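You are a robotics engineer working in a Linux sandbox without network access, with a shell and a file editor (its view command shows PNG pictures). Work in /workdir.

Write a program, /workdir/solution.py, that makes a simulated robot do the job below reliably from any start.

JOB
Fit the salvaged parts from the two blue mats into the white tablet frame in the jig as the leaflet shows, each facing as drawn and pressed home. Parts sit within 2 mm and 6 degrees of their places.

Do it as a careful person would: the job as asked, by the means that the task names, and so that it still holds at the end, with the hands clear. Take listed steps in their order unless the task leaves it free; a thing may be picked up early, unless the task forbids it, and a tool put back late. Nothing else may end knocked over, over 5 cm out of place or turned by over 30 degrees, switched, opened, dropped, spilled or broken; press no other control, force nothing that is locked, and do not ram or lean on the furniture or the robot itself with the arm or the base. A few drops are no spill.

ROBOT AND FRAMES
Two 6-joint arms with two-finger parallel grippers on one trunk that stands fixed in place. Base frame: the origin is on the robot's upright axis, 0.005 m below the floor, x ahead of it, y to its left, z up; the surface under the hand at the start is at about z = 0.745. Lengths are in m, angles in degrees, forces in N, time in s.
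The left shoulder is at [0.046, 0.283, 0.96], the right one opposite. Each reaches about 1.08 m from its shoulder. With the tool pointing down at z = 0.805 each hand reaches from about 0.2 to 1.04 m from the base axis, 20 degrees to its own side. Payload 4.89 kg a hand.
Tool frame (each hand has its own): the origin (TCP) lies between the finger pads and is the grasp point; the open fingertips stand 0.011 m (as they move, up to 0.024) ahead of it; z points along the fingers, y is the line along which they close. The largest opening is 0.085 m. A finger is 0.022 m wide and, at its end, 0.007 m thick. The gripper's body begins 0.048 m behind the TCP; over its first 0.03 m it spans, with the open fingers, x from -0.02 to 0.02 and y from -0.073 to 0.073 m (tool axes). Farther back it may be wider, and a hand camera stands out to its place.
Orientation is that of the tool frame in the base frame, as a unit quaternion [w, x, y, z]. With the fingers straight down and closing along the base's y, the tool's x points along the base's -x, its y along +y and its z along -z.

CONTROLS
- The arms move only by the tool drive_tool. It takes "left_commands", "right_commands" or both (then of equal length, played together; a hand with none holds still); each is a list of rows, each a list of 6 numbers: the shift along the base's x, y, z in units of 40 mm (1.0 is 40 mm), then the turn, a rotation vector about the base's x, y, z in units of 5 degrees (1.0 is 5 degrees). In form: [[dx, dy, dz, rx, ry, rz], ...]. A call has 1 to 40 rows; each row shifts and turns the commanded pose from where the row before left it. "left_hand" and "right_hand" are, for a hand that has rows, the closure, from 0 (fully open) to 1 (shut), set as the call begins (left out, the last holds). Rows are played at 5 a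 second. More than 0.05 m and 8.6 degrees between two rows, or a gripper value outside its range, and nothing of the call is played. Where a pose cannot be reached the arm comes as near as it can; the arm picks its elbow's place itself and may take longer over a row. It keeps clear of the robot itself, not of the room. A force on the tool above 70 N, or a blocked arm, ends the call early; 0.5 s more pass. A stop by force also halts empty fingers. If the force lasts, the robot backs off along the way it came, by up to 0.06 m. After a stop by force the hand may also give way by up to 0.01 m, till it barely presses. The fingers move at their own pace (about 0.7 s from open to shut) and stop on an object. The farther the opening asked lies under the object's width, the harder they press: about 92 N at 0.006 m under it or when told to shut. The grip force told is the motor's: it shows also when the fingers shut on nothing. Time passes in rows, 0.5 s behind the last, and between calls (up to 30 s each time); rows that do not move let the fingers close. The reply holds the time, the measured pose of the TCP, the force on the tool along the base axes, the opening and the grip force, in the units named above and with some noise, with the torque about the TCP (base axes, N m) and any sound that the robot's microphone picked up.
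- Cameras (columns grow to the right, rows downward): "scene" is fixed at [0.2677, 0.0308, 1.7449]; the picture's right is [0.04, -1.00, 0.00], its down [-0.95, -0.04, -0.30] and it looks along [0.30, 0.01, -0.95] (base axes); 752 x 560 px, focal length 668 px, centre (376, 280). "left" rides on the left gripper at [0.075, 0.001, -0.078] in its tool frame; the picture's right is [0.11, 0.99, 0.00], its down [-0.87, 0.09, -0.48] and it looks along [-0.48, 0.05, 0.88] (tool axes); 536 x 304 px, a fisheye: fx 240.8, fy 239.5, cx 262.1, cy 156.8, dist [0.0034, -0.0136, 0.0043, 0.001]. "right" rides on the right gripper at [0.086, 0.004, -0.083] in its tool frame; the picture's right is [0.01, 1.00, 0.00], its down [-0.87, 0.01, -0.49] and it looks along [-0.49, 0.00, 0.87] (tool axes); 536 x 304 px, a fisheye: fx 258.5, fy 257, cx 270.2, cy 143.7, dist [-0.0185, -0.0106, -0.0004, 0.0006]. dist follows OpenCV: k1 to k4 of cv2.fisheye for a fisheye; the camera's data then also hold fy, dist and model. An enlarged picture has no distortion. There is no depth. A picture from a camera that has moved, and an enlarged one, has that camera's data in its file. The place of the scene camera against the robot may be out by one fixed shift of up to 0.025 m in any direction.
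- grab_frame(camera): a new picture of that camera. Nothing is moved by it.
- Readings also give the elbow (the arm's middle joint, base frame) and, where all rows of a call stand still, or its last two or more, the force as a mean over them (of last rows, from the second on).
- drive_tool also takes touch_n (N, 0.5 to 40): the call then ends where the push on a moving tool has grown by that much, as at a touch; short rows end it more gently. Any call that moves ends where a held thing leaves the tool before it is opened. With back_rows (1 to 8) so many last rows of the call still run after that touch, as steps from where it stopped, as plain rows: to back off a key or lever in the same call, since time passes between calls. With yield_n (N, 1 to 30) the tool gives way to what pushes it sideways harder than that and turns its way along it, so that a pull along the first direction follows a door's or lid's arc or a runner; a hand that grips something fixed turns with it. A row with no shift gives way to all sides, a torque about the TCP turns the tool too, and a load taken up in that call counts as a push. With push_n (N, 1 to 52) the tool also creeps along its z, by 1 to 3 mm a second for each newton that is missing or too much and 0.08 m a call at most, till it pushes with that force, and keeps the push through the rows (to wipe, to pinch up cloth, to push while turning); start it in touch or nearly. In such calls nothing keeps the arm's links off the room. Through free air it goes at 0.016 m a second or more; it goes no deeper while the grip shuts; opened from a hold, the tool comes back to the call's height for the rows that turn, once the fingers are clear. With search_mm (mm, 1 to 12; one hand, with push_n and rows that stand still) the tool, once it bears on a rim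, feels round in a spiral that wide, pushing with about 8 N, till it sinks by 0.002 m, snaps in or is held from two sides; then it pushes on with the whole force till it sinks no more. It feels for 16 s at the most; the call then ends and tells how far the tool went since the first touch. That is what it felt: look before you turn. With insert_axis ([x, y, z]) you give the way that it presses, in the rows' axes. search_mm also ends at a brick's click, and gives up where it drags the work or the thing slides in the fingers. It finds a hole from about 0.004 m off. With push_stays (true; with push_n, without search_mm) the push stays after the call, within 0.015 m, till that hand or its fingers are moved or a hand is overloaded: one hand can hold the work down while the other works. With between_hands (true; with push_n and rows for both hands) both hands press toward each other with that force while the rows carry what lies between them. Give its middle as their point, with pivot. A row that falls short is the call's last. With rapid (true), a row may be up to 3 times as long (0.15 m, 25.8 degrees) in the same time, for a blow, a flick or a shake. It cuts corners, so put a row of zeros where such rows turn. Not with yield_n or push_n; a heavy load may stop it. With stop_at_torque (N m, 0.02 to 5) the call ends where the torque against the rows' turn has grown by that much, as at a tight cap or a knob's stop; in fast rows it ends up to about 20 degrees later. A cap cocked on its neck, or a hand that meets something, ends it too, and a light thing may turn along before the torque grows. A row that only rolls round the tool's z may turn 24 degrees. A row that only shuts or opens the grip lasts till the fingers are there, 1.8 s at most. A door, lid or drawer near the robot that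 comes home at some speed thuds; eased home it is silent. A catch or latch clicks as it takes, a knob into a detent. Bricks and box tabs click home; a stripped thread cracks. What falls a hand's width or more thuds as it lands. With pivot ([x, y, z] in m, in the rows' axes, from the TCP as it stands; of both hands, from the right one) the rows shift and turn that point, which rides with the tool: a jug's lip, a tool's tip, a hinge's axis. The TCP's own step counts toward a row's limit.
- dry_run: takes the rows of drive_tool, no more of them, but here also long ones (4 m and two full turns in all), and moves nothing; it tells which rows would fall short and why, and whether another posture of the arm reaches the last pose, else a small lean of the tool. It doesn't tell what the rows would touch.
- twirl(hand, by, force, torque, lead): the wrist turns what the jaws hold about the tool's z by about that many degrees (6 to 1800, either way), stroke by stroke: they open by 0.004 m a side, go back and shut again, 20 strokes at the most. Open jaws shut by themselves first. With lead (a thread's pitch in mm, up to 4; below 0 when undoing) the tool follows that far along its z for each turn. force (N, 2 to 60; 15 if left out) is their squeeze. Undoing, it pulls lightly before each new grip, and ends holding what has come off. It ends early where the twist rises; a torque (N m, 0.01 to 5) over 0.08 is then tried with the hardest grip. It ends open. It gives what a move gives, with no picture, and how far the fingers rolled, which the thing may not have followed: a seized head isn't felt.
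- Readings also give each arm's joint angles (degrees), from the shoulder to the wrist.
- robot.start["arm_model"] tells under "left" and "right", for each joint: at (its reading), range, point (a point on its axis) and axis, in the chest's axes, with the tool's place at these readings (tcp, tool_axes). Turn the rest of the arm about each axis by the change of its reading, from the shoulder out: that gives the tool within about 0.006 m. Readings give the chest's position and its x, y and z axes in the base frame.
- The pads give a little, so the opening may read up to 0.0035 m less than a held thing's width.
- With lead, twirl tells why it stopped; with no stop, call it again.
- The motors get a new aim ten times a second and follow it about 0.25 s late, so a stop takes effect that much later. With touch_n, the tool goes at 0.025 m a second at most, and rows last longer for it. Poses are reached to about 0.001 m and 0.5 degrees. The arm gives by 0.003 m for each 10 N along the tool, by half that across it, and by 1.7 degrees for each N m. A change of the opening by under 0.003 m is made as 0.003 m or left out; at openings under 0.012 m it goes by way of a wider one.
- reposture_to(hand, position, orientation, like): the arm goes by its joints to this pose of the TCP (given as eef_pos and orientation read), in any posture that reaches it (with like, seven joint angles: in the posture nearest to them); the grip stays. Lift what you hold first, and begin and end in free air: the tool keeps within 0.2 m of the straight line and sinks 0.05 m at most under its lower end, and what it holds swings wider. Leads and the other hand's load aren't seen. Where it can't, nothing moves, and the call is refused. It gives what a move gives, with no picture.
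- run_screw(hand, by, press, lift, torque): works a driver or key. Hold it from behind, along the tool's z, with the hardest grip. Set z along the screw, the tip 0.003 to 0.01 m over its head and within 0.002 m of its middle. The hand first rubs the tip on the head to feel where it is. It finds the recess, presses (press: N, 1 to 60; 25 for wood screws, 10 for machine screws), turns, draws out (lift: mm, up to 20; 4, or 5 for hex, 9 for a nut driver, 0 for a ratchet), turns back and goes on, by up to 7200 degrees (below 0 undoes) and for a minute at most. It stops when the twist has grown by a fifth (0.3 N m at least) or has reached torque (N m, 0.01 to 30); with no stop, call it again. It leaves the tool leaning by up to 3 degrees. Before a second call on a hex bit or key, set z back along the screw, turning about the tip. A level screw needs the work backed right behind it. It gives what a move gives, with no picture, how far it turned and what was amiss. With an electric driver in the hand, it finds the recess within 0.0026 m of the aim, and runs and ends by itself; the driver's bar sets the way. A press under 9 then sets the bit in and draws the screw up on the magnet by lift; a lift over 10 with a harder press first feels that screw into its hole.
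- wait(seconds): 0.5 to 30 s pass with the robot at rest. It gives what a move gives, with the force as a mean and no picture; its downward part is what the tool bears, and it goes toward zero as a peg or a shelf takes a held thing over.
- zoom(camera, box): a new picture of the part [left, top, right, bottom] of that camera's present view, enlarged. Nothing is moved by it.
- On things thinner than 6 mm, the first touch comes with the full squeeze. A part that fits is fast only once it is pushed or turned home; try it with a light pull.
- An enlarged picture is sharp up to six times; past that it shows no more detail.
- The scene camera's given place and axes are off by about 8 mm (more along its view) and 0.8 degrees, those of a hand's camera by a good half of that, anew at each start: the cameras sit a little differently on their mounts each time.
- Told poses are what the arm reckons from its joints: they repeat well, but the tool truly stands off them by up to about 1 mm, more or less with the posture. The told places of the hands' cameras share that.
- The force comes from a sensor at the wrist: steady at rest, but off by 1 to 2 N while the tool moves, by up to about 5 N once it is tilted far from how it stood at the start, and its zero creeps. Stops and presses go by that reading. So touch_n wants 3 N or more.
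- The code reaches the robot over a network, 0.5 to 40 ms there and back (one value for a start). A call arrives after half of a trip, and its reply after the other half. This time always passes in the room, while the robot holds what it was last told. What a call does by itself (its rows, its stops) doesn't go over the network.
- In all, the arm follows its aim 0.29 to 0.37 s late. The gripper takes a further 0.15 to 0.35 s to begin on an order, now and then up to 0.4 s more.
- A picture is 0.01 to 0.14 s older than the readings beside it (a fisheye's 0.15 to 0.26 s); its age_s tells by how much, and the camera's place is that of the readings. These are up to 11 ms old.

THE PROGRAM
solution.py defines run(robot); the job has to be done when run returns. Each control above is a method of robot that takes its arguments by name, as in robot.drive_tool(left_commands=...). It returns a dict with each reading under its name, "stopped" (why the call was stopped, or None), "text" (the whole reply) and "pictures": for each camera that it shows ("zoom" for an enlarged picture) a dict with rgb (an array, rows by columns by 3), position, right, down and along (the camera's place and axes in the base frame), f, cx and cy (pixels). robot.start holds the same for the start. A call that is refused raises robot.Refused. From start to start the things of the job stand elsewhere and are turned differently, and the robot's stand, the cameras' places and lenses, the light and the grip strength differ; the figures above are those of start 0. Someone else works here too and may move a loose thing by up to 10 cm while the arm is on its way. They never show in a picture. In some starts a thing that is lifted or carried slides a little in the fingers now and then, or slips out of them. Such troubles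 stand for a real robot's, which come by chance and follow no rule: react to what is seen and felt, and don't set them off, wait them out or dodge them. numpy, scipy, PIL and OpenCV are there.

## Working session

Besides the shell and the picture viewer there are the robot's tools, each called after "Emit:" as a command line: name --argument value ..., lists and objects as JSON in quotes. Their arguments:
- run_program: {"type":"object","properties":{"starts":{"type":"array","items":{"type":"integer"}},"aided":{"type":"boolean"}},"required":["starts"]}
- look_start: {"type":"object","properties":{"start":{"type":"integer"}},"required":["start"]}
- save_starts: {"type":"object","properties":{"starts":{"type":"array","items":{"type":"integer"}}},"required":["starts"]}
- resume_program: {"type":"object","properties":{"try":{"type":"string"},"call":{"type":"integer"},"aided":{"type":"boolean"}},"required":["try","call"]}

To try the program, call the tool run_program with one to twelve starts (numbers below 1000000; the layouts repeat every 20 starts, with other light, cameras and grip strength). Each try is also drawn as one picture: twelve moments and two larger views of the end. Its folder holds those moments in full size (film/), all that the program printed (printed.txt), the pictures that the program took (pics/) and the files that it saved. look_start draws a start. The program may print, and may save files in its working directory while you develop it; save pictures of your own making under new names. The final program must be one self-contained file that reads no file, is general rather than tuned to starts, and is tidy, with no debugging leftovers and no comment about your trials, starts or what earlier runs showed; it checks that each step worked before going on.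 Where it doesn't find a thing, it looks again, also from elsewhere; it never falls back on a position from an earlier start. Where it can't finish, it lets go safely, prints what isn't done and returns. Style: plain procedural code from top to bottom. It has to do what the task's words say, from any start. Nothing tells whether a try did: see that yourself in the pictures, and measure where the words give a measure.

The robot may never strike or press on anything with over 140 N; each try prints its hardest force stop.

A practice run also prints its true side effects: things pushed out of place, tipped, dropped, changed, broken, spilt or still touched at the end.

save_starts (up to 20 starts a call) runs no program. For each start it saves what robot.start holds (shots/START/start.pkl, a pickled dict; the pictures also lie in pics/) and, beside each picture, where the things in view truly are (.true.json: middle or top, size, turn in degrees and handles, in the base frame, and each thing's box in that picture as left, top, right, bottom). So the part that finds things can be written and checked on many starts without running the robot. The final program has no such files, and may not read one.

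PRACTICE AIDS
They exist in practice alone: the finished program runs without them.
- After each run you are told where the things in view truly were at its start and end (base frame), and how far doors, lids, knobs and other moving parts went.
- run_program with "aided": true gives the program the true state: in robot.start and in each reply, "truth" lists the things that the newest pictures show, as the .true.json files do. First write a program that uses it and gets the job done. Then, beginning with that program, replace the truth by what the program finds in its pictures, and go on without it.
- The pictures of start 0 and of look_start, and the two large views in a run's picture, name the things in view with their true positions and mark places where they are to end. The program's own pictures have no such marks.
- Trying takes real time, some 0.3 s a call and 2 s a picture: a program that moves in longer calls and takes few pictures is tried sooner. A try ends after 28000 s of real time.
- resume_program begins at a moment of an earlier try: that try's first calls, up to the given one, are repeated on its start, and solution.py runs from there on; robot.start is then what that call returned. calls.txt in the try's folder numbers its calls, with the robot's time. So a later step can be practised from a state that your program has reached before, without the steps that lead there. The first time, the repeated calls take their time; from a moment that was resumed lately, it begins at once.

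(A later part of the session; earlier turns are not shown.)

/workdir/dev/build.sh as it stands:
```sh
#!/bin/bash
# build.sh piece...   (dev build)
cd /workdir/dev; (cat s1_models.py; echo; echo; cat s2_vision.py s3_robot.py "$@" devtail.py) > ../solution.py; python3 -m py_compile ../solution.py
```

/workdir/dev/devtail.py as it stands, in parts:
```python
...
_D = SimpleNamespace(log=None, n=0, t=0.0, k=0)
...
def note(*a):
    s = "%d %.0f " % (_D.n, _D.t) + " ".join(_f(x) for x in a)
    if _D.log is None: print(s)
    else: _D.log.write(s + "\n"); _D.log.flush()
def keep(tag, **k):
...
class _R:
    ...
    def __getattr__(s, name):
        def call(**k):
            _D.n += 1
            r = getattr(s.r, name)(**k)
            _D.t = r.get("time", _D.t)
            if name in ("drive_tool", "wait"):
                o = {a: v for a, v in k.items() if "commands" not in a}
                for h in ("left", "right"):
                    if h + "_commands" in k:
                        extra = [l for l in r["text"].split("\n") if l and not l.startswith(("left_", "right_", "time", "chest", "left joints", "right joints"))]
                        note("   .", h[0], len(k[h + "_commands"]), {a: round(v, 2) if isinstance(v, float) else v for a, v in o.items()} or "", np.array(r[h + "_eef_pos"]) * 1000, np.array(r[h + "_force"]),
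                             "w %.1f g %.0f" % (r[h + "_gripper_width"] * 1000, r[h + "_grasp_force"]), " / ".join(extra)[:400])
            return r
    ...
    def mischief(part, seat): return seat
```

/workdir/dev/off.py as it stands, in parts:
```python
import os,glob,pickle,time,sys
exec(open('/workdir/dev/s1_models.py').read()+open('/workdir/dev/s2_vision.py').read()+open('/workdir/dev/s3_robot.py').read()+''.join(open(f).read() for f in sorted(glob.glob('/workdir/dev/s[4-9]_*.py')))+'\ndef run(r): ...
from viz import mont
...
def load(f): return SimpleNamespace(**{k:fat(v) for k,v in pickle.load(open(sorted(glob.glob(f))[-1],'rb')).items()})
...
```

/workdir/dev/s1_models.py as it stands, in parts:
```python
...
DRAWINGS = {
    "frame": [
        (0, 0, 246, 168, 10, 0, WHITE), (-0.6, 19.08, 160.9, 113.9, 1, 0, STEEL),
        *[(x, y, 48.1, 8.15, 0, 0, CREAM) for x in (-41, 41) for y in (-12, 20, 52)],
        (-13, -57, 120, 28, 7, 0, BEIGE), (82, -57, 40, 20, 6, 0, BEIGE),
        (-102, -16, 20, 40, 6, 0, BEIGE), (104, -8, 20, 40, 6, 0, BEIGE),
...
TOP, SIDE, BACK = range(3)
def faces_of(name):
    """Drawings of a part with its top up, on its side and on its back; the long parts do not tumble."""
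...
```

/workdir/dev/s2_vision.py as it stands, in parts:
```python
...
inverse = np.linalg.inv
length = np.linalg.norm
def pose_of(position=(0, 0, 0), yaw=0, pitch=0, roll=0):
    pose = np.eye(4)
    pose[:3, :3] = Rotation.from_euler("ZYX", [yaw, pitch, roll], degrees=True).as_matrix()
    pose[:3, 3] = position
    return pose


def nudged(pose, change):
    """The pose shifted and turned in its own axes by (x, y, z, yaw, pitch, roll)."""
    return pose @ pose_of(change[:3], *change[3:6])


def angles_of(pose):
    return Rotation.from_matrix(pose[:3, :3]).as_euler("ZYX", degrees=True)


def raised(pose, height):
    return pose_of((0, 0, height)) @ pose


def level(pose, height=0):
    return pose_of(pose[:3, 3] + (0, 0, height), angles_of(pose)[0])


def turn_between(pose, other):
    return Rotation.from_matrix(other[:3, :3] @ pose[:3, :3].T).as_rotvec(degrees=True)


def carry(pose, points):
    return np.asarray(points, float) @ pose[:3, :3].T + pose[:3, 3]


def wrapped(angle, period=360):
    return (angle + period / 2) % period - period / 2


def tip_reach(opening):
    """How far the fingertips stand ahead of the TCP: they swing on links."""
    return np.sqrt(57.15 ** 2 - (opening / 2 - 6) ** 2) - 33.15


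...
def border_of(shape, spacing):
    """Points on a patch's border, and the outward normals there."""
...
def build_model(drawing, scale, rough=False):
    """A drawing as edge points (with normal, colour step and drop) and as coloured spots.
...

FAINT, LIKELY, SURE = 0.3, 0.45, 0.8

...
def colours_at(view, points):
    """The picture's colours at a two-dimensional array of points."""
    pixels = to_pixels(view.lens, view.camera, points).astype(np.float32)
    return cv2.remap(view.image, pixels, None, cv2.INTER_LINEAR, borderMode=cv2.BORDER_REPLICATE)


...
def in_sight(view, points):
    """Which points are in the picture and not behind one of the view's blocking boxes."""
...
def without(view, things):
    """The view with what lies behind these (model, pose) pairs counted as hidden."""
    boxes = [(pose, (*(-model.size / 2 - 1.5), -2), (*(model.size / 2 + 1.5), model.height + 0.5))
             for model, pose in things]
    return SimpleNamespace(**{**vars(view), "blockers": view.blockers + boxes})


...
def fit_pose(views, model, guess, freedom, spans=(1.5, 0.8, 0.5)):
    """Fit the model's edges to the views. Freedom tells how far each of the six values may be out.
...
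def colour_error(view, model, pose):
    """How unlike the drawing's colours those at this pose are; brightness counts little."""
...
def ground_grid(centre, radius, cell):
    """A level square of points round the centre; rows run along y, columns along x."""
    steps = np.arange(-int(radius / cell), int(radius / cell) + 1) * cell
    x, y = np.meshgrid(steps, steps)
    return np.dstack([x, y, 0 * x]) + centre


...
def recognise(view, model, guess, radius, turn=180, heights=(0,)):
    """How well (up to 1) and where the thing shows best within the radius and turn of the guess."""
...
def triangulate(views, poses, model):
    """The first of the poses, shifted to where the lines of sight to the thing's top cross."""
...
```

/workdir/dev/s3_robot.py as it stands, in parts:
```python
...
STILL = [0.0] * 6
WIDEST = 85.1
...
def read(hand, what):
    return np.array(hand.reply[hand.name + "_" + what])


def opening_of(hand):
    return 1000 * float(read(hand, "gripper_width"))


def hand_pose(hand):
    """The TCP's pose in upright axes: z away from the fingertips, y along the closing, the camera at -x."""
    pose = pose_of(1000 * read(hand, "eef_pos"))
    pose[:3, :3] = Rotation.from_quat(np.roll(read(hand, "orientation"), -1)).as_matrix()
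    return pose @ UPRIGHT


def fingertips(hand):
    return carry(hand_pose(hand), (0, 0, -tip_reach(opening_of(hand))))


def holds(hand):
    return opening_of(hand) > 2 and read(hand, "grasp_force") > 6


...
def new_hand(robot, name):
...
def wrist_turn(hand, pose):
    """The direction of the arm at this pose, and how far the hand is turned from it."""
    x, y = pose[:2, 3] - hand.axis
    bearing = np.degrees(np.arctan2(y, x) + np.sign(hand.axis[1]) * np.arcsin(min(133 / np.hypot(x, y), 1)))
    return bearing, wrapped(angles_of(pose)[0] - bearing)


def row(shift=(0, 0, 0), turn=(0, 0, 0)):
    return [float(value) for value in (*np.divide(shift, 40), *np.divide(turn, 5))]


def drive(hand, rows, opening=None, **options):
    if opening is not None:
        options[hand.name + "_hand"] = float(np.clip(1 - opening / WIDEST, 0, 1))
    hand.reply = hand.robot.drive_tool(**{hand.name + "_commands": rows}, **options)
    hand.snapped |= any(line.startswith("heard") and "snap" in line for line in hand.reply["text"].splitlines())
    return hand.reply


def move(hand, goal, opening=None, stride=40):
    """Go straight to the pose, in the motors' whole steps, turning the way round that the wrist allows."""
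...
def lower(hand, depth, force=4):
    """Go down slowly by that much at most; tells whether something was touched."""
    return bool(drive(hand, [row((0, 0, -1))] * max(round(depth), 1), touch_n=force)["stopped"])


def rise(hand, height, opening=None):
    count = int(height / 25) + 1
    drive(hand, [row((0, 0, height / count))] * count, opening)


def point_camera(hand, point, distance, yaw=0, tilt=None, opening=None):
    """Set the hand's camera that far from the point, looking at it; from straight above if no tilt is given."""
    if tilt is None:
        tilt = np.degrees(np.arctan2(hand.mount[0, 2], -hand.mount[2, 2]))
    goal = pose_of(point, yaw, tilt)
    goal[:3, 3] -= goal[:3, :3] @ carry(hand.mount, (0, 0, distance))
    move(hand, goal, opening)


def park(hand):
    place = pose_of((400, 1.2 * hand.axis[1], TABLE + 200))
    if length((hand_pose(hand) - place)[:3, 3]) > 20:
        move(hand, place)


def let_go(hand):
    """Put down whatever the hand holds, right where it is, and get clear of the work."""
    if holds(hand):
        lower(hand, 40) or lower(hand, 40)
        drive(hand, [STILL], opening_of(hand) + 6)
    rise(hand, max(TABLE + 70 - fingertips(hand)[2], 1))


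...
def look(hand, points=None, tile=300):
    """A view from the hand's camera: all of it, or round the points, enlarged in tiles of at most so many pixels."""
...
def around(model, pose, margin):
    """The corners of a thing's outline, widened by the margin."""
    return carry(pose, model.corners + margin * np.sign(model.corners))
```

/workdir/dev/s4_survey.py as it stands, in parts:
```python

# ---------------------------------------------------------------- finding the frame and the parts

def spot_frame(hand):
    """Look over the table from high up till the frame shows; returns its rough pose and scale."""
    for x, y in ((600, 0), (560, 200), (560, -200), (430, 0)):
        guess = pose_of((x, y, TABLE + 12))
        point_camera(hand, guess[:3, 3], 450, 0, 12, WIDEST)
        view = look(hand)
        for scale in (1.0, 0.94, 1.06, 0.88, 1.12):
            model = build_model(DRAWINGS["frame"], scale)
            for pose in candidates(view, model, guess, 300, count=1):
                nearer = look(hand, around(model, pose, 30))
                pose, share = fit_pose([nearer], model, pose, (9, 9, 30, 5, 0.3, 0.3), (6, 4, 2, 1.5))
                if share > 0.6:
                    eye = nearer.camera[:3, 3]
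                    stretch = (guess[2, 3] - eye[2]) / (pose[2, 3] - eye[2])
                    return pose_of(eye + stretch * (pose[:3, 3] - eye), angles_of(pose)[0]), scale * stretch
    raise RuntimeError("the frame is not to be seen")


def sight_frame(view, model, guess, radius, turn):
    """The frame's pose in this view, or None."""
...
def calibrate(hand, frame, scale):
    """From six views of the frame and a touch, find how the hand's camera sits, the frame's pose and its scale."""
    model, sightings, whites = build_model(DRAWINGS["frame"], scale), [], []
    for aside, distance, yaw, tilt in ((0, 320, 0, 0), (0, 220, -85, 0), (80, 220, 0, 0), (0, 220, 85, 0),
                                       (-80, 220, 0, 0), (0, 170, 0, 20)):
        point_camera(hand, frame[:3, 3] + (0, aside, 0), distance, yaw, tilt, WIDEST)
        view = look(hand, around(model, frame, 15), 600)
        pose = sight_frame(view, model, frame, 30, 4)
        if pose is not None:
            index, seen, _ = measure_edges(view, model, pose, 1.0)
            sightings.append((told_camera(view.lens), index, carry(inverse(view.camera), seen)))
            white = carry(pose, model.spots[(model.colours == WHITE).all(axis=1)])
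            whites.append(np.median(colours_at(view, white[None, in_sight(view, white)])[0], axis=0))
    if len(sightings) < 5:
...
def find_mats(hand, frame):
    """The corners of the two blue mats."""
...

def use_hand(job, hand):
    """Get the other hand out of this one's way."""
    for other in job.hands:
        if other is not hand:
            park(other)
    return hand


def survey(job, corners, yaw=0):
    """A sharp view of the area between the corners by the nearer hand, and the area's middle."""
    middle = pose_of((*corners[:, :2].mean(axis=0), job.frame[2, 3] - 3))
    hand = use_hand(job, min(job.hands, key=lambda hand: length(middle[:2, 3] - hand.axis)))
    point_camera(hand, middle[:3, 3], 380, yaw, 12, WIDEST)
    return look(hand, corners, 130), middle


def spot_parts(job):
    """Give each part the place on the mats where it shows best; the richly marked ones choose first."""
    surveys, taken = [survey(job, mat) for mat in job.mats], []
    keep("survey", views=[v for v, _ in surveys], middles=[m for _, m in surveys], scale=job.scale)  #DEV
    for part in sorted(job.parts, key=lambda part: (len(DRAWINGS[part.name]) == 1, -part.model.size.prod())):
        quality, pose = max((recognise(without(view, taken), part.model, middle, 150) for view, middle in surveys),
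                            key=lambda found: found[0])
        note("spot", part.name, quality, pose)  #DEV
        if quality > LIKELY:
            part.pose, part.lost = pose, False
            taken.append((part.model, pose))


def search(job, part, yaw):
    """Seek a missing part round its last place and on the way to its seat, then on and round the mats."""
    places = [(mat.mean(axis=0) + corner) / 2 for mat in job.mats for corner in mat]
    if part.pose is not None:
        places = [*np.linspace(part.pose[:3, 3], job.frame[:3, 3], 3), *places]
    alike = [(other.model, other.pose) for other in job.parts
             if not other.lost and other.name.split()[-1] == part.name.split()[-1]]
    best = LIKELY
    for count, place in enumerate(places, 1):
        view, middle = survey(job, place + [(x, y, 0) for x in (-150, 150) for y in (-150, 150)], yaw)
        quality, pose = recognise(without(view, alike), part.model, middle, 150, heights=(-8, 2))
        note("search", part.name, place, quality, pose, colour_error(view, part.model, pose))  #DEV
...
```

```bash
cd /workdir/dev && python3 - <<'E'
s=open('s4_survey.py').read()
s=s[:s.index('def use_hand')]+'''def use_hand(job, hand):
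    """Get the other hand out of this one's way."""
    for other in job.hands:
        if other is not hand:
            park(other)
    return hand


def nearer_hand(job, place):
    return use_hand(job, min(job.hands, key=lambda hand: length(place[:2] - hand.axis)))


def square(place, half):
    return place + [(x, y, 0) for x in (-half, half) for y in (-half, half)]


def is_plain(part):
    return len(DRAWINGS[part.name]) == 1


def survey(job, corners, yaw=0):
    """A sharp view of the area between the corners, and the area's middle."""
    middle = pose_of((*corners[:, :2].mean(axis=0), job.frame[2, 3] - 3))
    hand = nearer_hand(job, middle[:3, 3])
    point_camera(hand, middle[:3, 3], 380, yaw, 12)
    return look(hand, corners, 130), middle


def spot_parts(job):
    """Give each part the place on the mats where it shows best; the richly marked ones choose first."""
    surveys, taken = [survey(job, mat) for mat in job.mats], []
    keep("survey", views=[v for v, _ in surveys], middles=[m for _, m in surveys], scale=job.scale)  #DEV
    for part in sorted(job.parts, key=lambda part: (is_plain(part), -part.model.size.prod())):
        quality, part.pose = max((recognise(without(view, taken), part.model, middle, 150) for view, middle in surveys),
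                                 key=lambda found: found[0])
        note("spot", part.name, quality, part.pose)  #DEV
        part.lost = quality < LIKELY and examine(job, part, [part.pose[:3, 3]], [TOP]) < GOOD
        if not part.lost:
            taken.append((part.model, part.pose))
    for part in job.parts:
        if part.lost:
            search(job, part)
        part.home = part.pose


def odds(part, face):
    """What is added to a face's match. A plain part counts as top up until it fails to snap in."""
    if is_plain(part):
        return -1.0 * (face == (TOP if part.doubted else BACK))
    return 0.2 * (face == TOP)


def examine(job, part, places, faces):
    """Look closely at each place, and give the part the pose and the face that match best; tells how well."""
    twins = [(other.model, other.pose) for other in job.parts
             if other.name == part.name and other is not part and not other.lost]
    best, size = FAINT, part.model.size.max()
    for place in places:
        within = (np.abs(carry(inverse(job.frame), place)[:2]) < job.model.size / 2 + JIG).all()
        ground, yaw = job.frame[2, 3] - (0 if within else 10), 0
        for radius in (8 + size / 3, 4):
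            guess = pose_of((*place[:2], ground))
            hand = nearer_hand(job, place)
            point_camera(hand, guess[:3, 3], 185, yaw, 20)
            view = without(look(hand, square(guess[:3, 3], radius + size / 2 + 8), 600), twins)
            quality, pose, face = max(((*recognise(view, part.faces[face], guess, radius, heights=(0, 7, -5)), face)
                                       for face in faces), key=lambda found: found[0] + odds(part, found[2]))
            note("  examine", face, quality, pose)  #DEV
            keep("examine " + part.name, views=[view], pose=pose, face=face, guess=guess, scale=job.scale)  #DEV
            place, yaw = pose[:3, 3], wrapped(angles_of(pose)[0] + 90 * part.faces[face].size.argmax(), 180)
            if quality < FAINT:
                break
        if quality > best:
            best, part.pose, part.face, part.model, part.lost = quality, level(pose), face, part.faces[face], False
        if best > SURE:
            break
    return best


def search(job, part):
    """Seek a missing part on and round the mats and the frame, nearest to its last place first."""
    places = [(mat.mean(axis=0) + corner) / 2 for mat in job.mats for corner in mat] + [job.frame[:3, 3]]
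    places.sort(key=lambda place: length(place - part.pose[:3, 3]))
    known = [(other.model, other.pose) for other in job.parts
             if other.done or not other.lost and other.name.split()[-1] == part.name.split()[-1]]
    for yaw, place in itertools.product((0, 45), [part.pose[:3, 3], *places]):
        view, middle = survey(job, square(place, 150), yaw)
        quality, pose = recognise(without(view, known), part.faces[TOP], middle, 150, heights=(-8, 2))
        note("search", part.name, place, quality, pose)  #DEV
        keep("search " + part.name, views=[view], middle=middle, pose=pose, scale=job.scale)  #DEV
        part.lost = quality < FAINT or examine(job, part, [pose[:3, 3]], [TOP]) < GOOD
        if not part.lost:
            return
    raise LookupError("the %s is not to be seen" % part.name)


def overview(job, part):
    """A view of the part's first place, the frame and what lies round them."""
    corners = np.vstack([square(part.home[:3, 3], 130), around(job.model, job.frame, 40)])
    middle = (corners.min(axis=0) + corners.max(axis=0)) / 2
    hand = nearer_hand(job, part.home[:3, 3])
    point_camera(hand, middle + (70, 0, 0), 450, 0, 12)
    return look(hand, corners, 220)


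def changed_places(job, part, before):
    """The places where a new overview differs most from the earlier one."""
    after = overview(job, part)
    keep("change " + part.name, views=[before, after], frame=job.frame, home=part.home, scale=job.scale)  #DEV
    grid = ground_grid((part.home + job.frame)[:3, 3] / 2, 380, 1)
    seen = in_sight(before, grid) & in_sight(after, grid)
    old, new = (cv2.GaussianBlur(np.log(colours_at(view, grid) + 25), (0, 0), 0.7) for view in (before, after))
    new -= np.median((new - old)[seen], axis=0)
    change = length(new - np.clip(new, cv2.erode(old, None), cv2.dilate(old, None)), axis=2)
    size = part.faces[TOP].size
    change = cv2.GaussianBlur(np.clip(change / 0.15 - 0.3, 0, 1) * seen, (0, 0), size.mean() / 4)
    places = []
    while change.max() > 0.05 and len(places) < 4:
        places.append(grid[np.unravel_index(change.argmax(), change.shape)])
        note("  change", change.max(), places[-1])  #DEV
        change[length(grid - places[-1], axis=2) < 6 + size.max() / 3] = 0
    return places


def find_again(job, part, before):
    """Find where and how the part lies now: where it was put, where something has changed, or anywhere."""
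    faces = range(len(part.faces))
    places = [] if part.lost else [part.pose[:3, 3]]
    if examine(job, part, places, faces) < SURE:
        part.lost = True
        examine(job, part, [*changed_places(job, part, before), *places, part.home[:3, 3]], faces)
    if part.lost:
        search(job, part)
'''
s=s.replace(", 12, WIDEST)",", 12)").replace("yaw, tilt, WIDEST)","yaw, tilt)")
s=s.replace("# ---------------------------------------------------------------- finding the frame and the parts\n","# ---------------------------------------------------------------- finding the frame and the parts\n\nJIG = 17  # how far the jig stands out round the frame\n\n")
open('s4_survey.py','w').write(s)
s=open('s3_robot.py').read()
s=s.replace('''def point_camera(hand, point, distance, yaw=0, tilt=None, opening=None):
    """Set the hand's camera that far from the point, looking at it; from straight above if no tilt is given."""
    if tilt is None:
        tilt = np.degrees(np.arctan2(hand.mount[0, 2], -hand.mount[2, 2]))
''','''def point_camera(hand, point, distance, yaw, tilt, opening=WIDEST):
    """Set the hand's camera that far from the point, looking at it."""
''')
s=s.replace("opening_of(hand) > 2 and","opening_of(hand) > 1 and")
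open('s3_robot.py','w').write(s)
s=open('s2_vision.py').read()
s=s.replace("FAINT, LIKELY, SURE = 0.3, 0.45, 0.8","FAINT, LIKELY, GOOD, SURE = 0.3, 0.45, 0.62, 0.8  # how well a model matches a view")
open('s2_vision.py','w').write(s)
E
cat > s5_task.py <<'E'


# ---------------------------------------------------------------- choosing a grip

def seat_of(job, part):
    return job.frame @ part.seat


def bay_of(job):
    """A free place on the frame's floor, turned so that the right hand can lean far across it."""
    place = carry(job.frame, (0, 15, 0))
    return pose_of(place, wrist_turn(job.hands[1], pose_of(place - (0, 250, 0)))[0])


def topples(part):
    return part.model.size.min() < part.model.height


def width_in(part, grip):
    return np.abs(grip[:2, 1]) @ part.model.size


def obstacles(job, part):
    """Points on the tops of the frame's rim, the jig, the seats' corners, the parts' stands and the other parts."""
    points = [carry(job.frame, border_of((0, 0, *(job.model.size + 2 * margin), 0, height), 3)[0])
              for margin, height in ((-2, 4.4), (JIG, -3))]
    for other in job.parts:
        top = other.faces[TOP]
        points += [around(top, raised(seat_of(job, other), 2), (*margins, 0)) for margins in ((1, 1), (1, -3), (-3, 1))]
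        points.append(carry(other.home, top.spots * (0.85, 0.85, 0)))
        if other is not part:
            points.append(carry(seat_of(job, other) if other.done else other.pose, top.spots * (1.08, 1.08, 1)))
    return np.vstack(points)


def held_off(points, tips, width):
    """How far short of this pose of their tips the points would stop the open fingers."""
    x, y, z = carry(inverse(tips), points).T
    return z[(np.abs(x) < 12.5) & (np.abs(np.abs(y) - width / 2 - 6) < 6.5)].max(initial=0)


def leaning(grip, lean):
    """The grip leant over, with the fingertips' lower corner where their middle was."""
    return grip @ pose_of(pitch=lean) @ pose_of((11 if lean < 0 else -11, 0, 0))


def spare_grips(part):
    """Grips for a part that lies close to other things, each with its cost."""
    grips = []
    for turn in range(0, 360, 90):
        half = width_in(part, pose_of(yaw=turn + 90)) / 2
        for along in np.linspace(-half - 4, half + 4, 11):
            grip = pose_of(yaw=turn) @ pose_of((along, 0, 0))
            grips.append((grip, 2 + abs(along) / 5))
            if 4 - half < along < half:
                grips.append((leaning(grip, 25), 4 + abs(along - 2) / 5))
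    return [(grip, cost) for grip, cost in grips if width_in(part, grip) < WIDEST - 15]


def reach_cost(hand, start, end):
    """Prefer a short reach and the camera on the near side; rule out what the wrist cannot turn to."""
    return (max(length(at[:2, 3] - hand.axis) for at in (start, end)) / 100
            + sum(1000 * (abs(wrist_turn(hand, at)[1]) > 168) + 2 * max(0, -at[0, 0]) for at in (start, end))
            + 1000 * (length(start[:2, 3] - hand.axis) > 880))


def choose_grip(job, part, first_try):
    """The hand, the fingertips' pose on the part, and whether that takes it to its seat or only to the bay."""
    points, options = obstacles(job, part), []
    grips = [(nudged(part.grip, (0, 0, 0, flip)), 0) for flip in (0, 180)] + ([] if first_try else spare_grips(part))
    targets = [(True, seat_of(job, part), 0)] if part.face == TOP else []
    if len(part.faces) > 1 and not first_try:
        targets.append((False, bay_of(job), 5))
    for same, (grip, cost) in itertools.product(range(0, 360, period_of(part)), grips):
        pose, width = nudged(part.pose, (0, 0, 0, same)), width_in(part, grip)
        start = pose @ grip
        high = held_off(points, start, width)
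        risk = 6 * max(high + 3.5 - part.model.height, 0) + high
        risk += sum(abs(miss[:3, 1] @ start[:3, 1]) * 40 / (5 + length((miss - start)[:2, 3])) for miss in part.misses)
        for hand, (to_seat, target, detour) in itertools.product(job.hands, targets):
            drop = max(held_off(points, target @ grip, width) - high, 0) if cost else 0
            by_leaflet = 2 * max(0, -(target @ grip)[0, 0]) * (part.seat[1, 3] > 40)
            total = cost + detour + 3 * drop + by_leaflet + reach_cost(hand, start, target @ grip)
            options.append((total + (0 if first_try else risk), hand, pose, grip, to_seat))
    total, hand, part.pose, grip, to_seat = min(options, key=lambda option: option[0])
    note("=====", part.name, hand.name, "face", part.face, "seat" if to_seat else "bay", total, grip)  #DEV
    return use_hand(job, hand), grip, to_seat


def period_of(part):
    """The turn after which the part looks the same as it lies."""
    return part.period if part.face == TOP else 180


# ---------------------------------------------------------------- fitting the parts

# The leaflet's steps: the part, its seat in the frame's drawing, the turn after which it looks the same,
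# the grip (place along its x, turn of the hand, depth under its top) and whether it snaps in.
STEPS = [
    ("charging board", (82, -57, 0.7), 360, (0, 90, 3.6), True),
    ("main board", (-13, -57, 0.55), 360, (-52, 0, 4.2), True),
    ("square shield can", (-13, -57, 3.2), 90, (0, 0, 3.5), True),
    ("long shield can", (-51, -57, 3.2), 180, (0, 90, 3.5), True),
    ("flex link", (54, -57, 3.35), 180, (0, 90, 4.6), True),
    ("headphone jack", (-103, -61, 0), 360, (0, 0, 3.7), True),
    ("side key", (-120.55, 44.45, 0), 180, (0, 90, 3.7), True),
    ("camera module", (-99, 66, 0), 90, (0, 0, 4.2), True),
    ("aerial block", (-93, 30, 0), 180, (0, 0, 3.6), True),
    ("buzzer motor", (104, 38, 0), 90, (0, 0, 4.2), True),
    ("narrow board", (96, 68, 0.55), 360, (0, 90, 3.5), True),
    ("speaker", (-102, -16, 0), 180, (0, 0, 3.9), False),
    ("speaker", (104, -8, 0), 180, (0, 0, 3.9), False),
    ("battery", (-41, 20, 0), 360, (0, 90, 3.7), False),
    ("battery", (41, 20, 0), 360, (0, 90, 3.7), False),
]
GIVE = np.array([0.37, 0.37, 0.43])  # how far the arm gives way, in mm for each newton


def see_frame(job, hand, part, pose):
    """Measure the frame anew, for it lies loose in the jig; the part at this pose hides some of it."""
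    hidden = [(part.model, pose)] + [(other.model, seat_of(job, other)) for other in job.parts if other.done]
    view = without(look(hand, around(job.model, job.frame, 5), 600), hidden)
    frame, share = fit_pose([view], job.model, job.frame, (3, 3, 1, 1, 0.4, 0.4), (4, 2, 1.2, 0.8))
    note("frame", share, inverse(job.frame) @ frame)  #DEV
    if share < 0.7:
        keep("frame", views=[view], frame=job.frame, scale=job.scale)  #DEV
        back = hand_pose(hand)
        point_camera(hand, job.frame[:3, 3], 280, angles_of(back)[0], 0, None)
        frame = sight_frame(without(look(hand), hidden[1:]), job.model, job.frame, 110, 20)
        note("frame again", frame)  #DEV
        move(hand, back)
    if frame is None:
        raise RuntimeError("the frame is not to be seen")
    job.frame = frame


def see_part(hand, part, guess, radius, turn):
    """A close view of the part, how well it shows and where; of its like-looking turns that nearest to the guess."""
    view = look(hand, around(part.model, guess, radius + 6), 600)
    quality, pose = recognise(view, part.model, guess, radius, turn, (0, -4, 4))
    note("  see", quality, inverse(guess) @ pose)  #DEV
    keep("see " + part.name, views=[view], pose=pose, guess=guess, scale=_D.scale, face=part.face)  #DEV
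    turned = angles_of(inverse(guess) @ pose)[0]
    return view, quality, nudged(pose, (0, 0, 0, wrapped(turned, period_of(part)) - turned))


def touch_top(hand, part, turn):
    """Set the shut fingertips on the middle of the part; returns how much higher it is than it looked."""
    move(hand, level(nudged(part.pose, (0, 0, 0, turn)), part.model.height + tip_reach(0) + 8), 0)
    drive(hand, [STILL], 0)
    lower(hand, 14)
    return fingertips(hand)[2] - part.pose[2, 3] - part.model.height


def measure_part(hand, part, turn, least):
    """Find just where the part lies, from above and from the side; it has to show at least so well."""
    guess = level(part.pose)
    point_camera(hand, guess[:3, 3], 175, angles_of(guess)[0] + turn, 20)
    above, quality, part.pose = see_part(hand, part, guess, *((4, 10) if least == FAINT else (14, 180)))
    if quality < least or length(turn_between(guess, part.pose)) > 20:
        raise RuntimeError("the %s is not where it was" % part.name)
    move(hand, level(nudged(part.pose, (0, 0, 0, turn)), 36 + part.model.height))
    aside, quality, pose = see_part(hand, part, level(part.pose), 6, 4)
    if quality > LIKELY and part.face != SIDE:
        part.pose = triangulate([above, aside], [part.pose, pose], part.model)
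    part.pose = level(part.pose)
    note("seen", part.pose, "moved", inverse(guess) @ part.pose)  #DEV


def pick_up(job, hand, part, grip, first_try):
    """Measure the part, grip it by its edges and lift it; returns its pose in the hand."""
    (turn, lean, _), width = angles_of(grip), width_in(part, grip)
    measure_part(hand, part, turn, LIKELY if first_try else FAINT)
    near = carry(inverse(part.pose), obstacles(job, part))
    crowded = near[length(near[:, :2], axis=1) < 16, 2].max(initial=0) > part.model.height - 1
    higher = 0
    if not crowded and not topples(part):
        higher = touch_top(hand, part, turn)
        note("touched", higher)  #DEV
        rise(hand, 10)
    to_ground = abs(lean) > 1 or part.face == SIDE or crowded and not topples(part)
    depth = -7 if to_ground else higher + part.model.height - part.depth
    goal = raised(part.pose @ nudged(grip, (0, 0, tip_reach(width))), depth)
    move(hand, raised(goal, 18 - depth), width + 7)
    drive(hand, [STILL], width + 7)
    free = read(hand, "force")[2]
    lower(hand, hand_pose(hand)[2, 3] - goal[2, 3])
    held = inverse(grip)
    held[:3, 3] = carry(inverse(hand_pose(hand)), raised(part.pose, higher / 2)[:3, 3]) * (1, 0, 1)
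    drive(hand, [STILL], width - (3 if width > 12 else 1.7))
    note("grip", opening_of(hand) - width, read(hand, "grasp_force"), "depth", part.pose[2, 3] + higher + part.model.height - fingertips(hand)[2], read(hand, "force"), held)  #DEV
    caught = holds(hand) and abs(opening_of(hand) - width) < 2.3
    if caught:
        drive(hand, [row((0, 0, 2))] * 4 + [STILL] * 2)
    if not caught or not holds(hand) or read(hand, "force")[2] < free - 3:
        part.misses.append(part.pose @ grip)
        raise RuntimeError("the fingers did not get the %s" % part.name)
    rise(hand, max(job.frame[2, 3] + 16 - part.pose[2, 3], 8))
    return held


def hold_at(hand, part, held, pose, stride=10):
    """Carry the part to this pose."""
    mishap(hand, part, held, pose, stride)  #DEV
    move(hand, pose @ inverse(held), stride=stride)
    if not holds(hand):
        raise RuntimeError("the %s slipped out on the way" % part.name)


def release(hand):
    drive(hand, [STILL], opening_of(hand) + 4)
    rise(hand, 28)


def put_in_bay(hand, part, held, pose):
    hold_at(hand, part, held, raised(pose, 26), 20)
    hold_at(hand, part, held, raised(pose, 16))
    lower(hand, 22)
    release(hand)
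    part.pose = pose_of(pose[:3, 3])


def tip_over(job, part):
    """Give a part that lies in the bay a quarter turn about its length; tells whether it lay there."""
    bay = bay_of(job)
    turned = angles_of(inverse(bay) @ part.pose)[0]
    if length((part.pose - bay)[:2, 3]) > 28 or abs(wrapped(turned, 180)) > 50:
        return False
    part.pose = nudged(part.pose, (0, 0, 0, wrapped(turned, 180) - turned))
    half = part.model.size[1] / 2
    place, lean, roll = (0.7 - half, 0, 65) if part.face == SIDE else (half + 1.6 * (part.model.height - 3.4), -32, 102)
    note("=====", part.name, "tip face", part.face)  #DEV
    hand = use_hand(job, job.hands[1])
    held = pick_up(job, hand, part, leaning(pose_of((0, place, 0), -90), lean), False)
    part.doubted = False
    put_in_bay(hand, part, held, bay @ pose_of(roll=roll) @ pose_of((0, half, 0)))
    return True


def see_held(hand, part, held):
    """How the part sits in the fingers now."""
    guess = hand_pose(hand) @ held
    view = look(hand, around(part.model, guess, 12), 600)
    freedom = (*np.abs(held[:2, :2].T) @ (2, 0.5), 0.1, 0.5, 0.3, 0.3)
    pose, share = fit_pose([view], part.model, guess, freedom)
    note("hover", share, inverse(guess) @ pose, "grip", read(hand, "grasp_force"))  #DEV
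    keep("hover " + part.name, views=[view], pose=pose, guess=guess, scale=_D.scale, tool=hand_pose(hand))  #DEV
    if share < 0.5:
        quality, slid = recognise(view, part.model, guess, 8, 3)
        note("slid", quality, inverse(guess) @ slid)  #DEV
        pose = slid if quality > GOOD else guess
    return inverse(hand_pose(hand)) @ pose


def rub(hand, direction, force):
    """Shift what the hand bears on to and fro, so that it finds its way in."""
    step = direction * (1, 1, 0)
    drive(hand, [STILL] * 2 + [row(step)] * 3 + [row(-step)] * 6 + [row(step)] * 3, push_n=force)


def press(hand, limit):
    """Push harder and harder till the part snaps in, steering against any sideways force; then ease off."""
    steered = np.zeros(3)
    for force in (*range(8, limit, 6), limit, limit):
        if hand.snapped:
            break
        aside = np.rint(read(hand, "force") * GIVE * (1, 1, 0))
        drive(hand, [row(aside)] + [STILL] * 3, push_n=force)
        steered += aside
    note("pressed", read(hand, "force"), hand.snapped, steered)  #DEV
    drive(hand, [row((read(hand, "force") * GIVE * (0, 0, 1) - steered) / 5)] * 5)


def put_on_seat(job, hand, part, held):
    """Carry the part over its seat, line it up by sight, lower it and let go."""
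    for height, stride in ((24, 24), (9, 10)):
        hold_at(hand, part, held, raised(seat_of(job, part), height), stride)
        see_frame(job, hand, part, hand_pose(hand) @ held)
    if not topples(part):
        held = see_held(hand, part, held)
    part.pose = seat = seat_of(job, part)
    seat = mischief(part, seat)  #DEV
    hold_at(hand, part, held, raised(seat, 8))
    lower(hand, 11)
    note("landed", inverse(part.pose) @ hand_pose(hand) @ held, "tips", fingertips(hand)[2] - seat[2, 3], read(hand, "force"), hand.snapped)  #DEV
    if topples(part) and not hand.snapped:
        rub(hand, seat[:3, 1], 4)
        press(hand, 20)
    release(hand)


def on_its_seat(job, hand, part):
    """Look from above whether the part lies between its seat's corners."""
    point_camera(hand, seat_of(job, part)[:3, 3], 175, 0, 20)
    see_frame(job, hand, part, seat_of(job, part))
    seat = raised(seat_of(job, part), 1)
    view, quality, pose = see_part(hand, part, seat, 10, 180)
    ray = (pose - view.camera)[:3, 3]
    part.pose = pose_of(ray * (seat - pose)[2, 3] / ray[2]) @ pose
    offset = inverse(seat) @ part.pose
    note("released", offset)  #DEV
    return quality > LIKELY and np.abs(offset[:2, 3]).max() < 1.2 and abs(angles_of(offset)[0]) < 5


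def lies_flat(job, hand, part):
    """Look from two sides whether all of the part's corners are down."""
    views, poses = [], []
    for yaw in (45, -45):
        point_camera(hand, seat_of(job, part)[:3, 3], 175, yaw, 0)
        see_frame(job, hand, part, seat_of(job, part))
        view, _, pose = see_part(hand, part, seat_of(job, part), 5, 8)
        back = inverse(seat_of(job, part))
        view.camera, view.blockers = back @ view.camera, [(back @ box, *ends) for box, *ends in view.blockers]
        views.append(view)
        poses.append(back @ pose)
    offset, share = fit_pose(views, part.model, triangulate(views, poses, part.model), (2, 2, 2, 3, 5, 5), (1, 0.6, 0.4))
    note("flat", offset, carry(offset, part.model.corners)[:, 2], share)  #DEV
    return share > LIKELY and length(offset[:2, 3]) < 1.5 and carry(offset, part.model.corners)[:, 2].max() < 0.9


def press_home(job, hand, part):
    """Press the part in with the shut fingertips; tells whether it snapped in or, if it has no catch, lies flat."""
    for again in (False, True):
        if not on_its_seat(job, hand, part) or hand.snapped:
            return hand.snapped
        yaw = angles_of(part.pose)[0]
        higher = touch_top(hand, part, wrapped(yaw + 90 * part.model.size.argmax(), 180) - yaw)
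        note("top", higher + 1, hand.snapped)  #DEV
        if again:
            rub(hand, part.pose[:3, 0], 5)
            rub(hand, part.pose[:3, 1], 5)
        press(hand, 52)
        rise(hand, 40)
        if hand.snapped or not part.snaps and lies_flat(job, hand, part):
            return True
    part.doubted = True
    return False


def fit_part(job, part):
    """Bring the part to its seat and press it home; when a step goes wrong, find it again and begin anew."""
    before = overview(job, part)
    for attempt in range(18):
        try:
            if attempt:
                find_again(job, part, before)
            if part.face != TOP and tip_over(job, part):
                continue
            hand, grip, to_seat = choose_grip(job, part, attempt == 0)
            hand.snapped = False
            held = pick_up(job, hand, part, grip, attempt == 0)
            if not to_seat:
                put_in_bay(hand, part, held, bay_of(job))
                continue
            put_on_seat(job, hand, part, held)
            part.done = press_home(job, hand, part)
            if part.done:
                return
        except job.troubles as trouble:
            print("Trying again: %s." % trouble)
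            note("ERR", trouble)  #DEV
            part.lost = True
            for hand in job.hands:
                let_go(hand)
    raise RuntimeError("the %s could not be fitted" % part.name)


def take_stock(job):
    """Measure the cameras and the frame, then find the mats and the parts on them."""
    left, right = job.hands
    frame, scale = spot_frame(use_hand(job, left))
    frame, scale = calibrate(left, frame, scale)
    job.mats = sorted(find_mats(left, frame), key=lambda mat: mat[:, 1].mean())
    job.frame, second_scale = calibrate(use_hand(job, right), frame, scale)
    scale = (scale + second_scale) / 2
    _D.scale = job.scale = scale  #DEV
    _D.job = job  #DEV
    job.model = build_model(DRAWINGS["frame"], scale)
    for name, seat, period, (along, turn, depth), snaps in STEPS:
        faces = [build_model(drawing, scale, face != TOP) for face, drawing in enumerate(faces_of(name))]
        job.parts.append(SimpleNamespace(
            name=name, faces=faces, seat=pose_of(np.multiply(seat, scale)), period=period, snaps=snaps,
            grip=pose_of((along * scale, 0, 0), turn), depth=depth,
            face=TOP, model=faces[TOP], pose=None, home=None, misses=[], lost=True, doubted=False, done=False))
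    spot_parts(job)


def run(robot):
    job = SimpleNamespace(hands=[new_hand(robot, "left"), new_hand(robot, "right")], parts=[],
                          troubles=(RuntimeError, robot.Refused))
    try:
        take_stock(job)
        for part in job.parts:
            fit_part(job, part)
        for part in job.parts:
            part.done = part.snaps or on_its_seat(job, nearer_hand(job, part.home[:3, 3]), part)
            if not part.done:
                fit_part(job, part)
        print("All %d parts are fitted." % len(job.parts))
    except (*job.troubles, LookupError) as trouble:
        left = [part.name for part in job.parts if not part.done] if job.parts else ["all parts"]
        print("Stopped: %s. Not fitted: %s." % (trouble, ", ".join(left) or "none"))
        note("STOP", traceback.format_exc())  #DEV
    for hand in job.hands:
        try:
            let_go(hand)
            park(hand)
        except job.troubles as trouble:
            print("The %s hand is not clear: %s." % (hand.name, trouble))
E
cat >> devtail.py <<'E'
if "mishap" not in globals():
    def mishap(*a): pass
E
cat > x8.py <<'E'

_rng = None
DROPS = 1.0
def mishap(hand, part, held, pose, stride):
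    global _rng
    if _rng is None: _rng = np.random.default_rng(int(abs(_D.job.frame[0, 3]) * 10) + SEED)
    if stride != 24 or getattr(part, "dropped", False): return
    part.dropped = True
    if _rng.random() > DROPS: return
    a, b = hand_pose(hand), pose @ inverse(held)
    f = _rng.uniform(0.05, 1.0)
    d = (b - a)[:3, 3]; u = d / length(d)
    mid = pose_of(a[:3, 3] + u * max(f * length(d) - 55, 0), angles_of(a)[0] + f * wrapped(sum(wrist_turn(hand, b)) - sum(wrist_turn(hand, a)), 720))
    move(hand, mid, stride=24)
    drive(hand, [row(u * 20)] * 4, opening_of(hand) + 5)
    note("DROP", f)
    raise RuntimeError("dev drop")
SEED = 0
_fit = fit_part
def fit_part(job, part):
    try: _fit(job, part)
    except (RuntimeError, LookupError) as e:
        note("ERR GAVEUP", traceback.format_exc()); part.snaps = True
E
./build.sh s4_survey.py s5_task.py x8.py; cat > a.py <<'E'
from off import *
import json,re
for f in sorted(glob.glob('../runs/017_*/k*survey*')+glob.glob('../runs/021_*/k*survey*')):
    d=load(f); out=[];taken=[]
    old={l.split('<')[0].split(' spot ')[1].rsplit(' ',2)[0]:[float(x) for x in l.split('<')[1].split()[:2]] for l in open(os.path.dirname(f)+'/log.txt') if ' spot ' in l}
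    for n in ['headphone jack','camera module','side key']:
        m=build_model(DRAWINGS[n],d.scale)
        g=pose_of((*old[n],d.middles[0][2,3]))
        v=d.views[int(old[n][1]>0)]
        q,p=recognise(v,m,g,5); out.append('%s %.2f (%.2f)'%(n[:4],q,colour_error(v,m,p)))
    print(f[8:20],*out)
E
python3 a.py
```

```text
017_start40/ head 0.92 (0.13) came 0.89 (0.18) side 0.99 (0.02)
017_start42/ head 0.86 (0.17) came 0.91 (0.10) side 0.96 (0.03)
017_start43/ head 0.44 (0.21) came 0.85 (0.14) side 0.99 (0.03)
017_start46/ head 0.83 (0.17) came 0.90 (0.12) side 0.98 (0.04)
017_start47/ head 0.90 (0.13) came 0.90 (0.17) side 0.97 (0.04)
021_start14/ head 0.86 (0.17) came 0.87 (0.19) side 0.98 (0.04)
021_start3/k head 0.48 (0.18) came 0.91 (0.11) side 0.98 (0.03)
021_start9/k head 0.84 (0.16) came 0.90 (0.11) side 0.98 (0.03)
```

```bash
cd /workdir/dev && python3 - <<'E'
s=open('s4_survey.py').read()
s=s.replace("(0 if within else 10), 0","(0 if within else 7), 0").replace("heights=(0, 7, -5)","heights=(0, 5, -5)")
open('s4_survey.py','w').write(s)
s=open('s5_task.py').read()
s=s.replace("level(part.pose), 6, 4)","level(part.pose), 7, 4)")
open('s5_task.py','w').write(s)
s=open('devtail.py').read()
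s=s.replace('''            _D.t = r.get("time", _D.t)
''','''            _D.t = r.get("time", _D.t)
            if name in ("zoom", "grab_frame"): _D.truth = r.get("truth") or []
''')
open('devtail.py','w').write(s)
E
cat >> x8.py <<'E'
def tell(part, tag):
    key = {"charging board": "teal", "narrow board": "narrow", "square shield can": "square", "long shield can": "long"}.get(part.name, part.name.split()[0])
    ts = [t for t in getattr(_D, "truth", []) if key in t["name"] and "centre" in t]
    if not ts: return note(tag, "none")
    t = min(ts, key=lambda t: length(np.array(t["centre"]) * 1000 - part.pose[:3, 3]))
    c = np.array(t["centre"]) * 1000
    note(tag, "tilt", t["tilt"], "face", part.face, "at", np.rint(carry(inverse(_D.job.frame), c)), "err", carry(part.pose, (0, 0, part.model.height / 2)) - c)
_find = find_again
def find_again(job, part, before):
    _find(job, part, before); tell(part, "TRUE")
E
cat > sm.py <<'E'
import sys,re,glob
V_=('-v' in sys.argv)
for d in [a for a in sys.argv[1:] if a!='-v']:
    print(d); line=''; last=None
    for l in open(d+'/log.txt'):
        w=l.split()
        if len(w)<3 or not w[0].isdigit(): continue
        k=w[2]
        P=lambda i=0:[float(x) for x in re.findall(r'<([^>]*)>',l)[i].replace('|','').split()]
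        V=lambda i=0:[float(x) for x in re.findall(r'\[([^\]]*)\]',l)[i].split()]
        if k=='.':
            if 'heard' in l: line+='*'+re.search(r'heard: *(\w+)',l).group(1)+' '
            if 'stopped' in l and 'as much as' not in l and 'left the tool' not in l: line+='STOP@'+w[0]+' '
            continue
        if k=='=====':
            if 'tip' in w: s='TIP'+w[-1]
            else:
                p=P(); i=w.index('face'); s='%s%s>%s'%(w[i-1][0],w[i+1],w[i+2])+('(%.0f,%.0f,%.0f,%.0f c%.0f)'%(p[0],p[1],p[3],p[4],float(w[i+3])) if w[3]==last and not fresh else '')
            if w[3]==last and not fresh: line+='\n    %s %s '%(w[0],s)
            else: print(line); line=w[0].rjust(4)+' '+w[3][:6].ljust(6)+' '+s[0]+' '
            last=w[3]; fresh=False
        elif k=='spot' and float(l.split('<')[0].split()[-1])<0.6: line+='spot:%s %s '%(w[3],l.split('<')[0].split()[-1])
        elif k=='see' and float(w[3])<0.62: line+='q%.2f '%float(w[3])
        elif k=='frame' and w[3]=='again': line+='FA '
        elif k=='frame' and (float(w[3])<0.8 or max(map(abs,P()[:3]))>2): line+='F%.2f(%.1f,%.1f,%.1f) '%(float(w[3]),*P()[:3])
        elif k=='search': line+='S%s '%l.split('<')[0].split()[-1][:4]
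        elif k=='examine': line+='e%s:%.0f '%(w[3],100*float(w[4]))
        elif k=='change': line+='c%.0f '%(100*float(w[3]))
        elif k=='TRUE': line+='{none} ' if w[3]=='none' else '{%s° %.0f,%.0f,%.0f e%.0f} '%(w[4],*V(),(V(1)[0]**2+V(1)[1]**2)**.5)
        elif k=='touched' and (V_ or abs(float(w[3]))>1.5): line+='t%.1f '%float(w[3])
        elif k=='grip': line+='g%.0f/%.1f '%(float(w[4]),float(w[6]))+('w%.1f '%float(w[3]) if abs(float(w[3]))>1 else '')
        elif k in('hover','slid'):
            p=P()
            if V_ or float(w[3])<.6 or max(abs(p[0]),abs(p[1]))>1: line+='%s%.1f(%.1f,%.1f) '%(k[0],float(w[3]),p[0],p[1])
        elif k=='landed': line+='L%.1f '%P()[2]
        elif k=='released':
            p=P()
            if V_ or max(abs(p[0]),abs(p[1]),abs(p[3])/4)>.8: line+='R[%.1f %.1f %.0f] '%(p[0],p[1],p[3])
        elif k=='top' and V_: line+='T%.1f '%float(w[3])
        elif k=='pressed': line+='P%.0f '%V()[2]
        elif k=='flat': line+='flat%.1f '%(max(V())); fresh=max(V())<.9
        elif k in('NO','ERR','Traceback','real','STOP'):
            s=' '.join(w[(k=='ERR')+2:])
            for a,b in(('dev drop','DROP'),('did not get','MISS'),('not where','GONE'),('left the tool','SLIP'),('slipped','SLIP')):
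                if a in s: s=b
            line+=s[:100]+' '
    print(line)
E
./build.sh s4_survey.py s5_task.py x8.py
```

```text
(no output)
```

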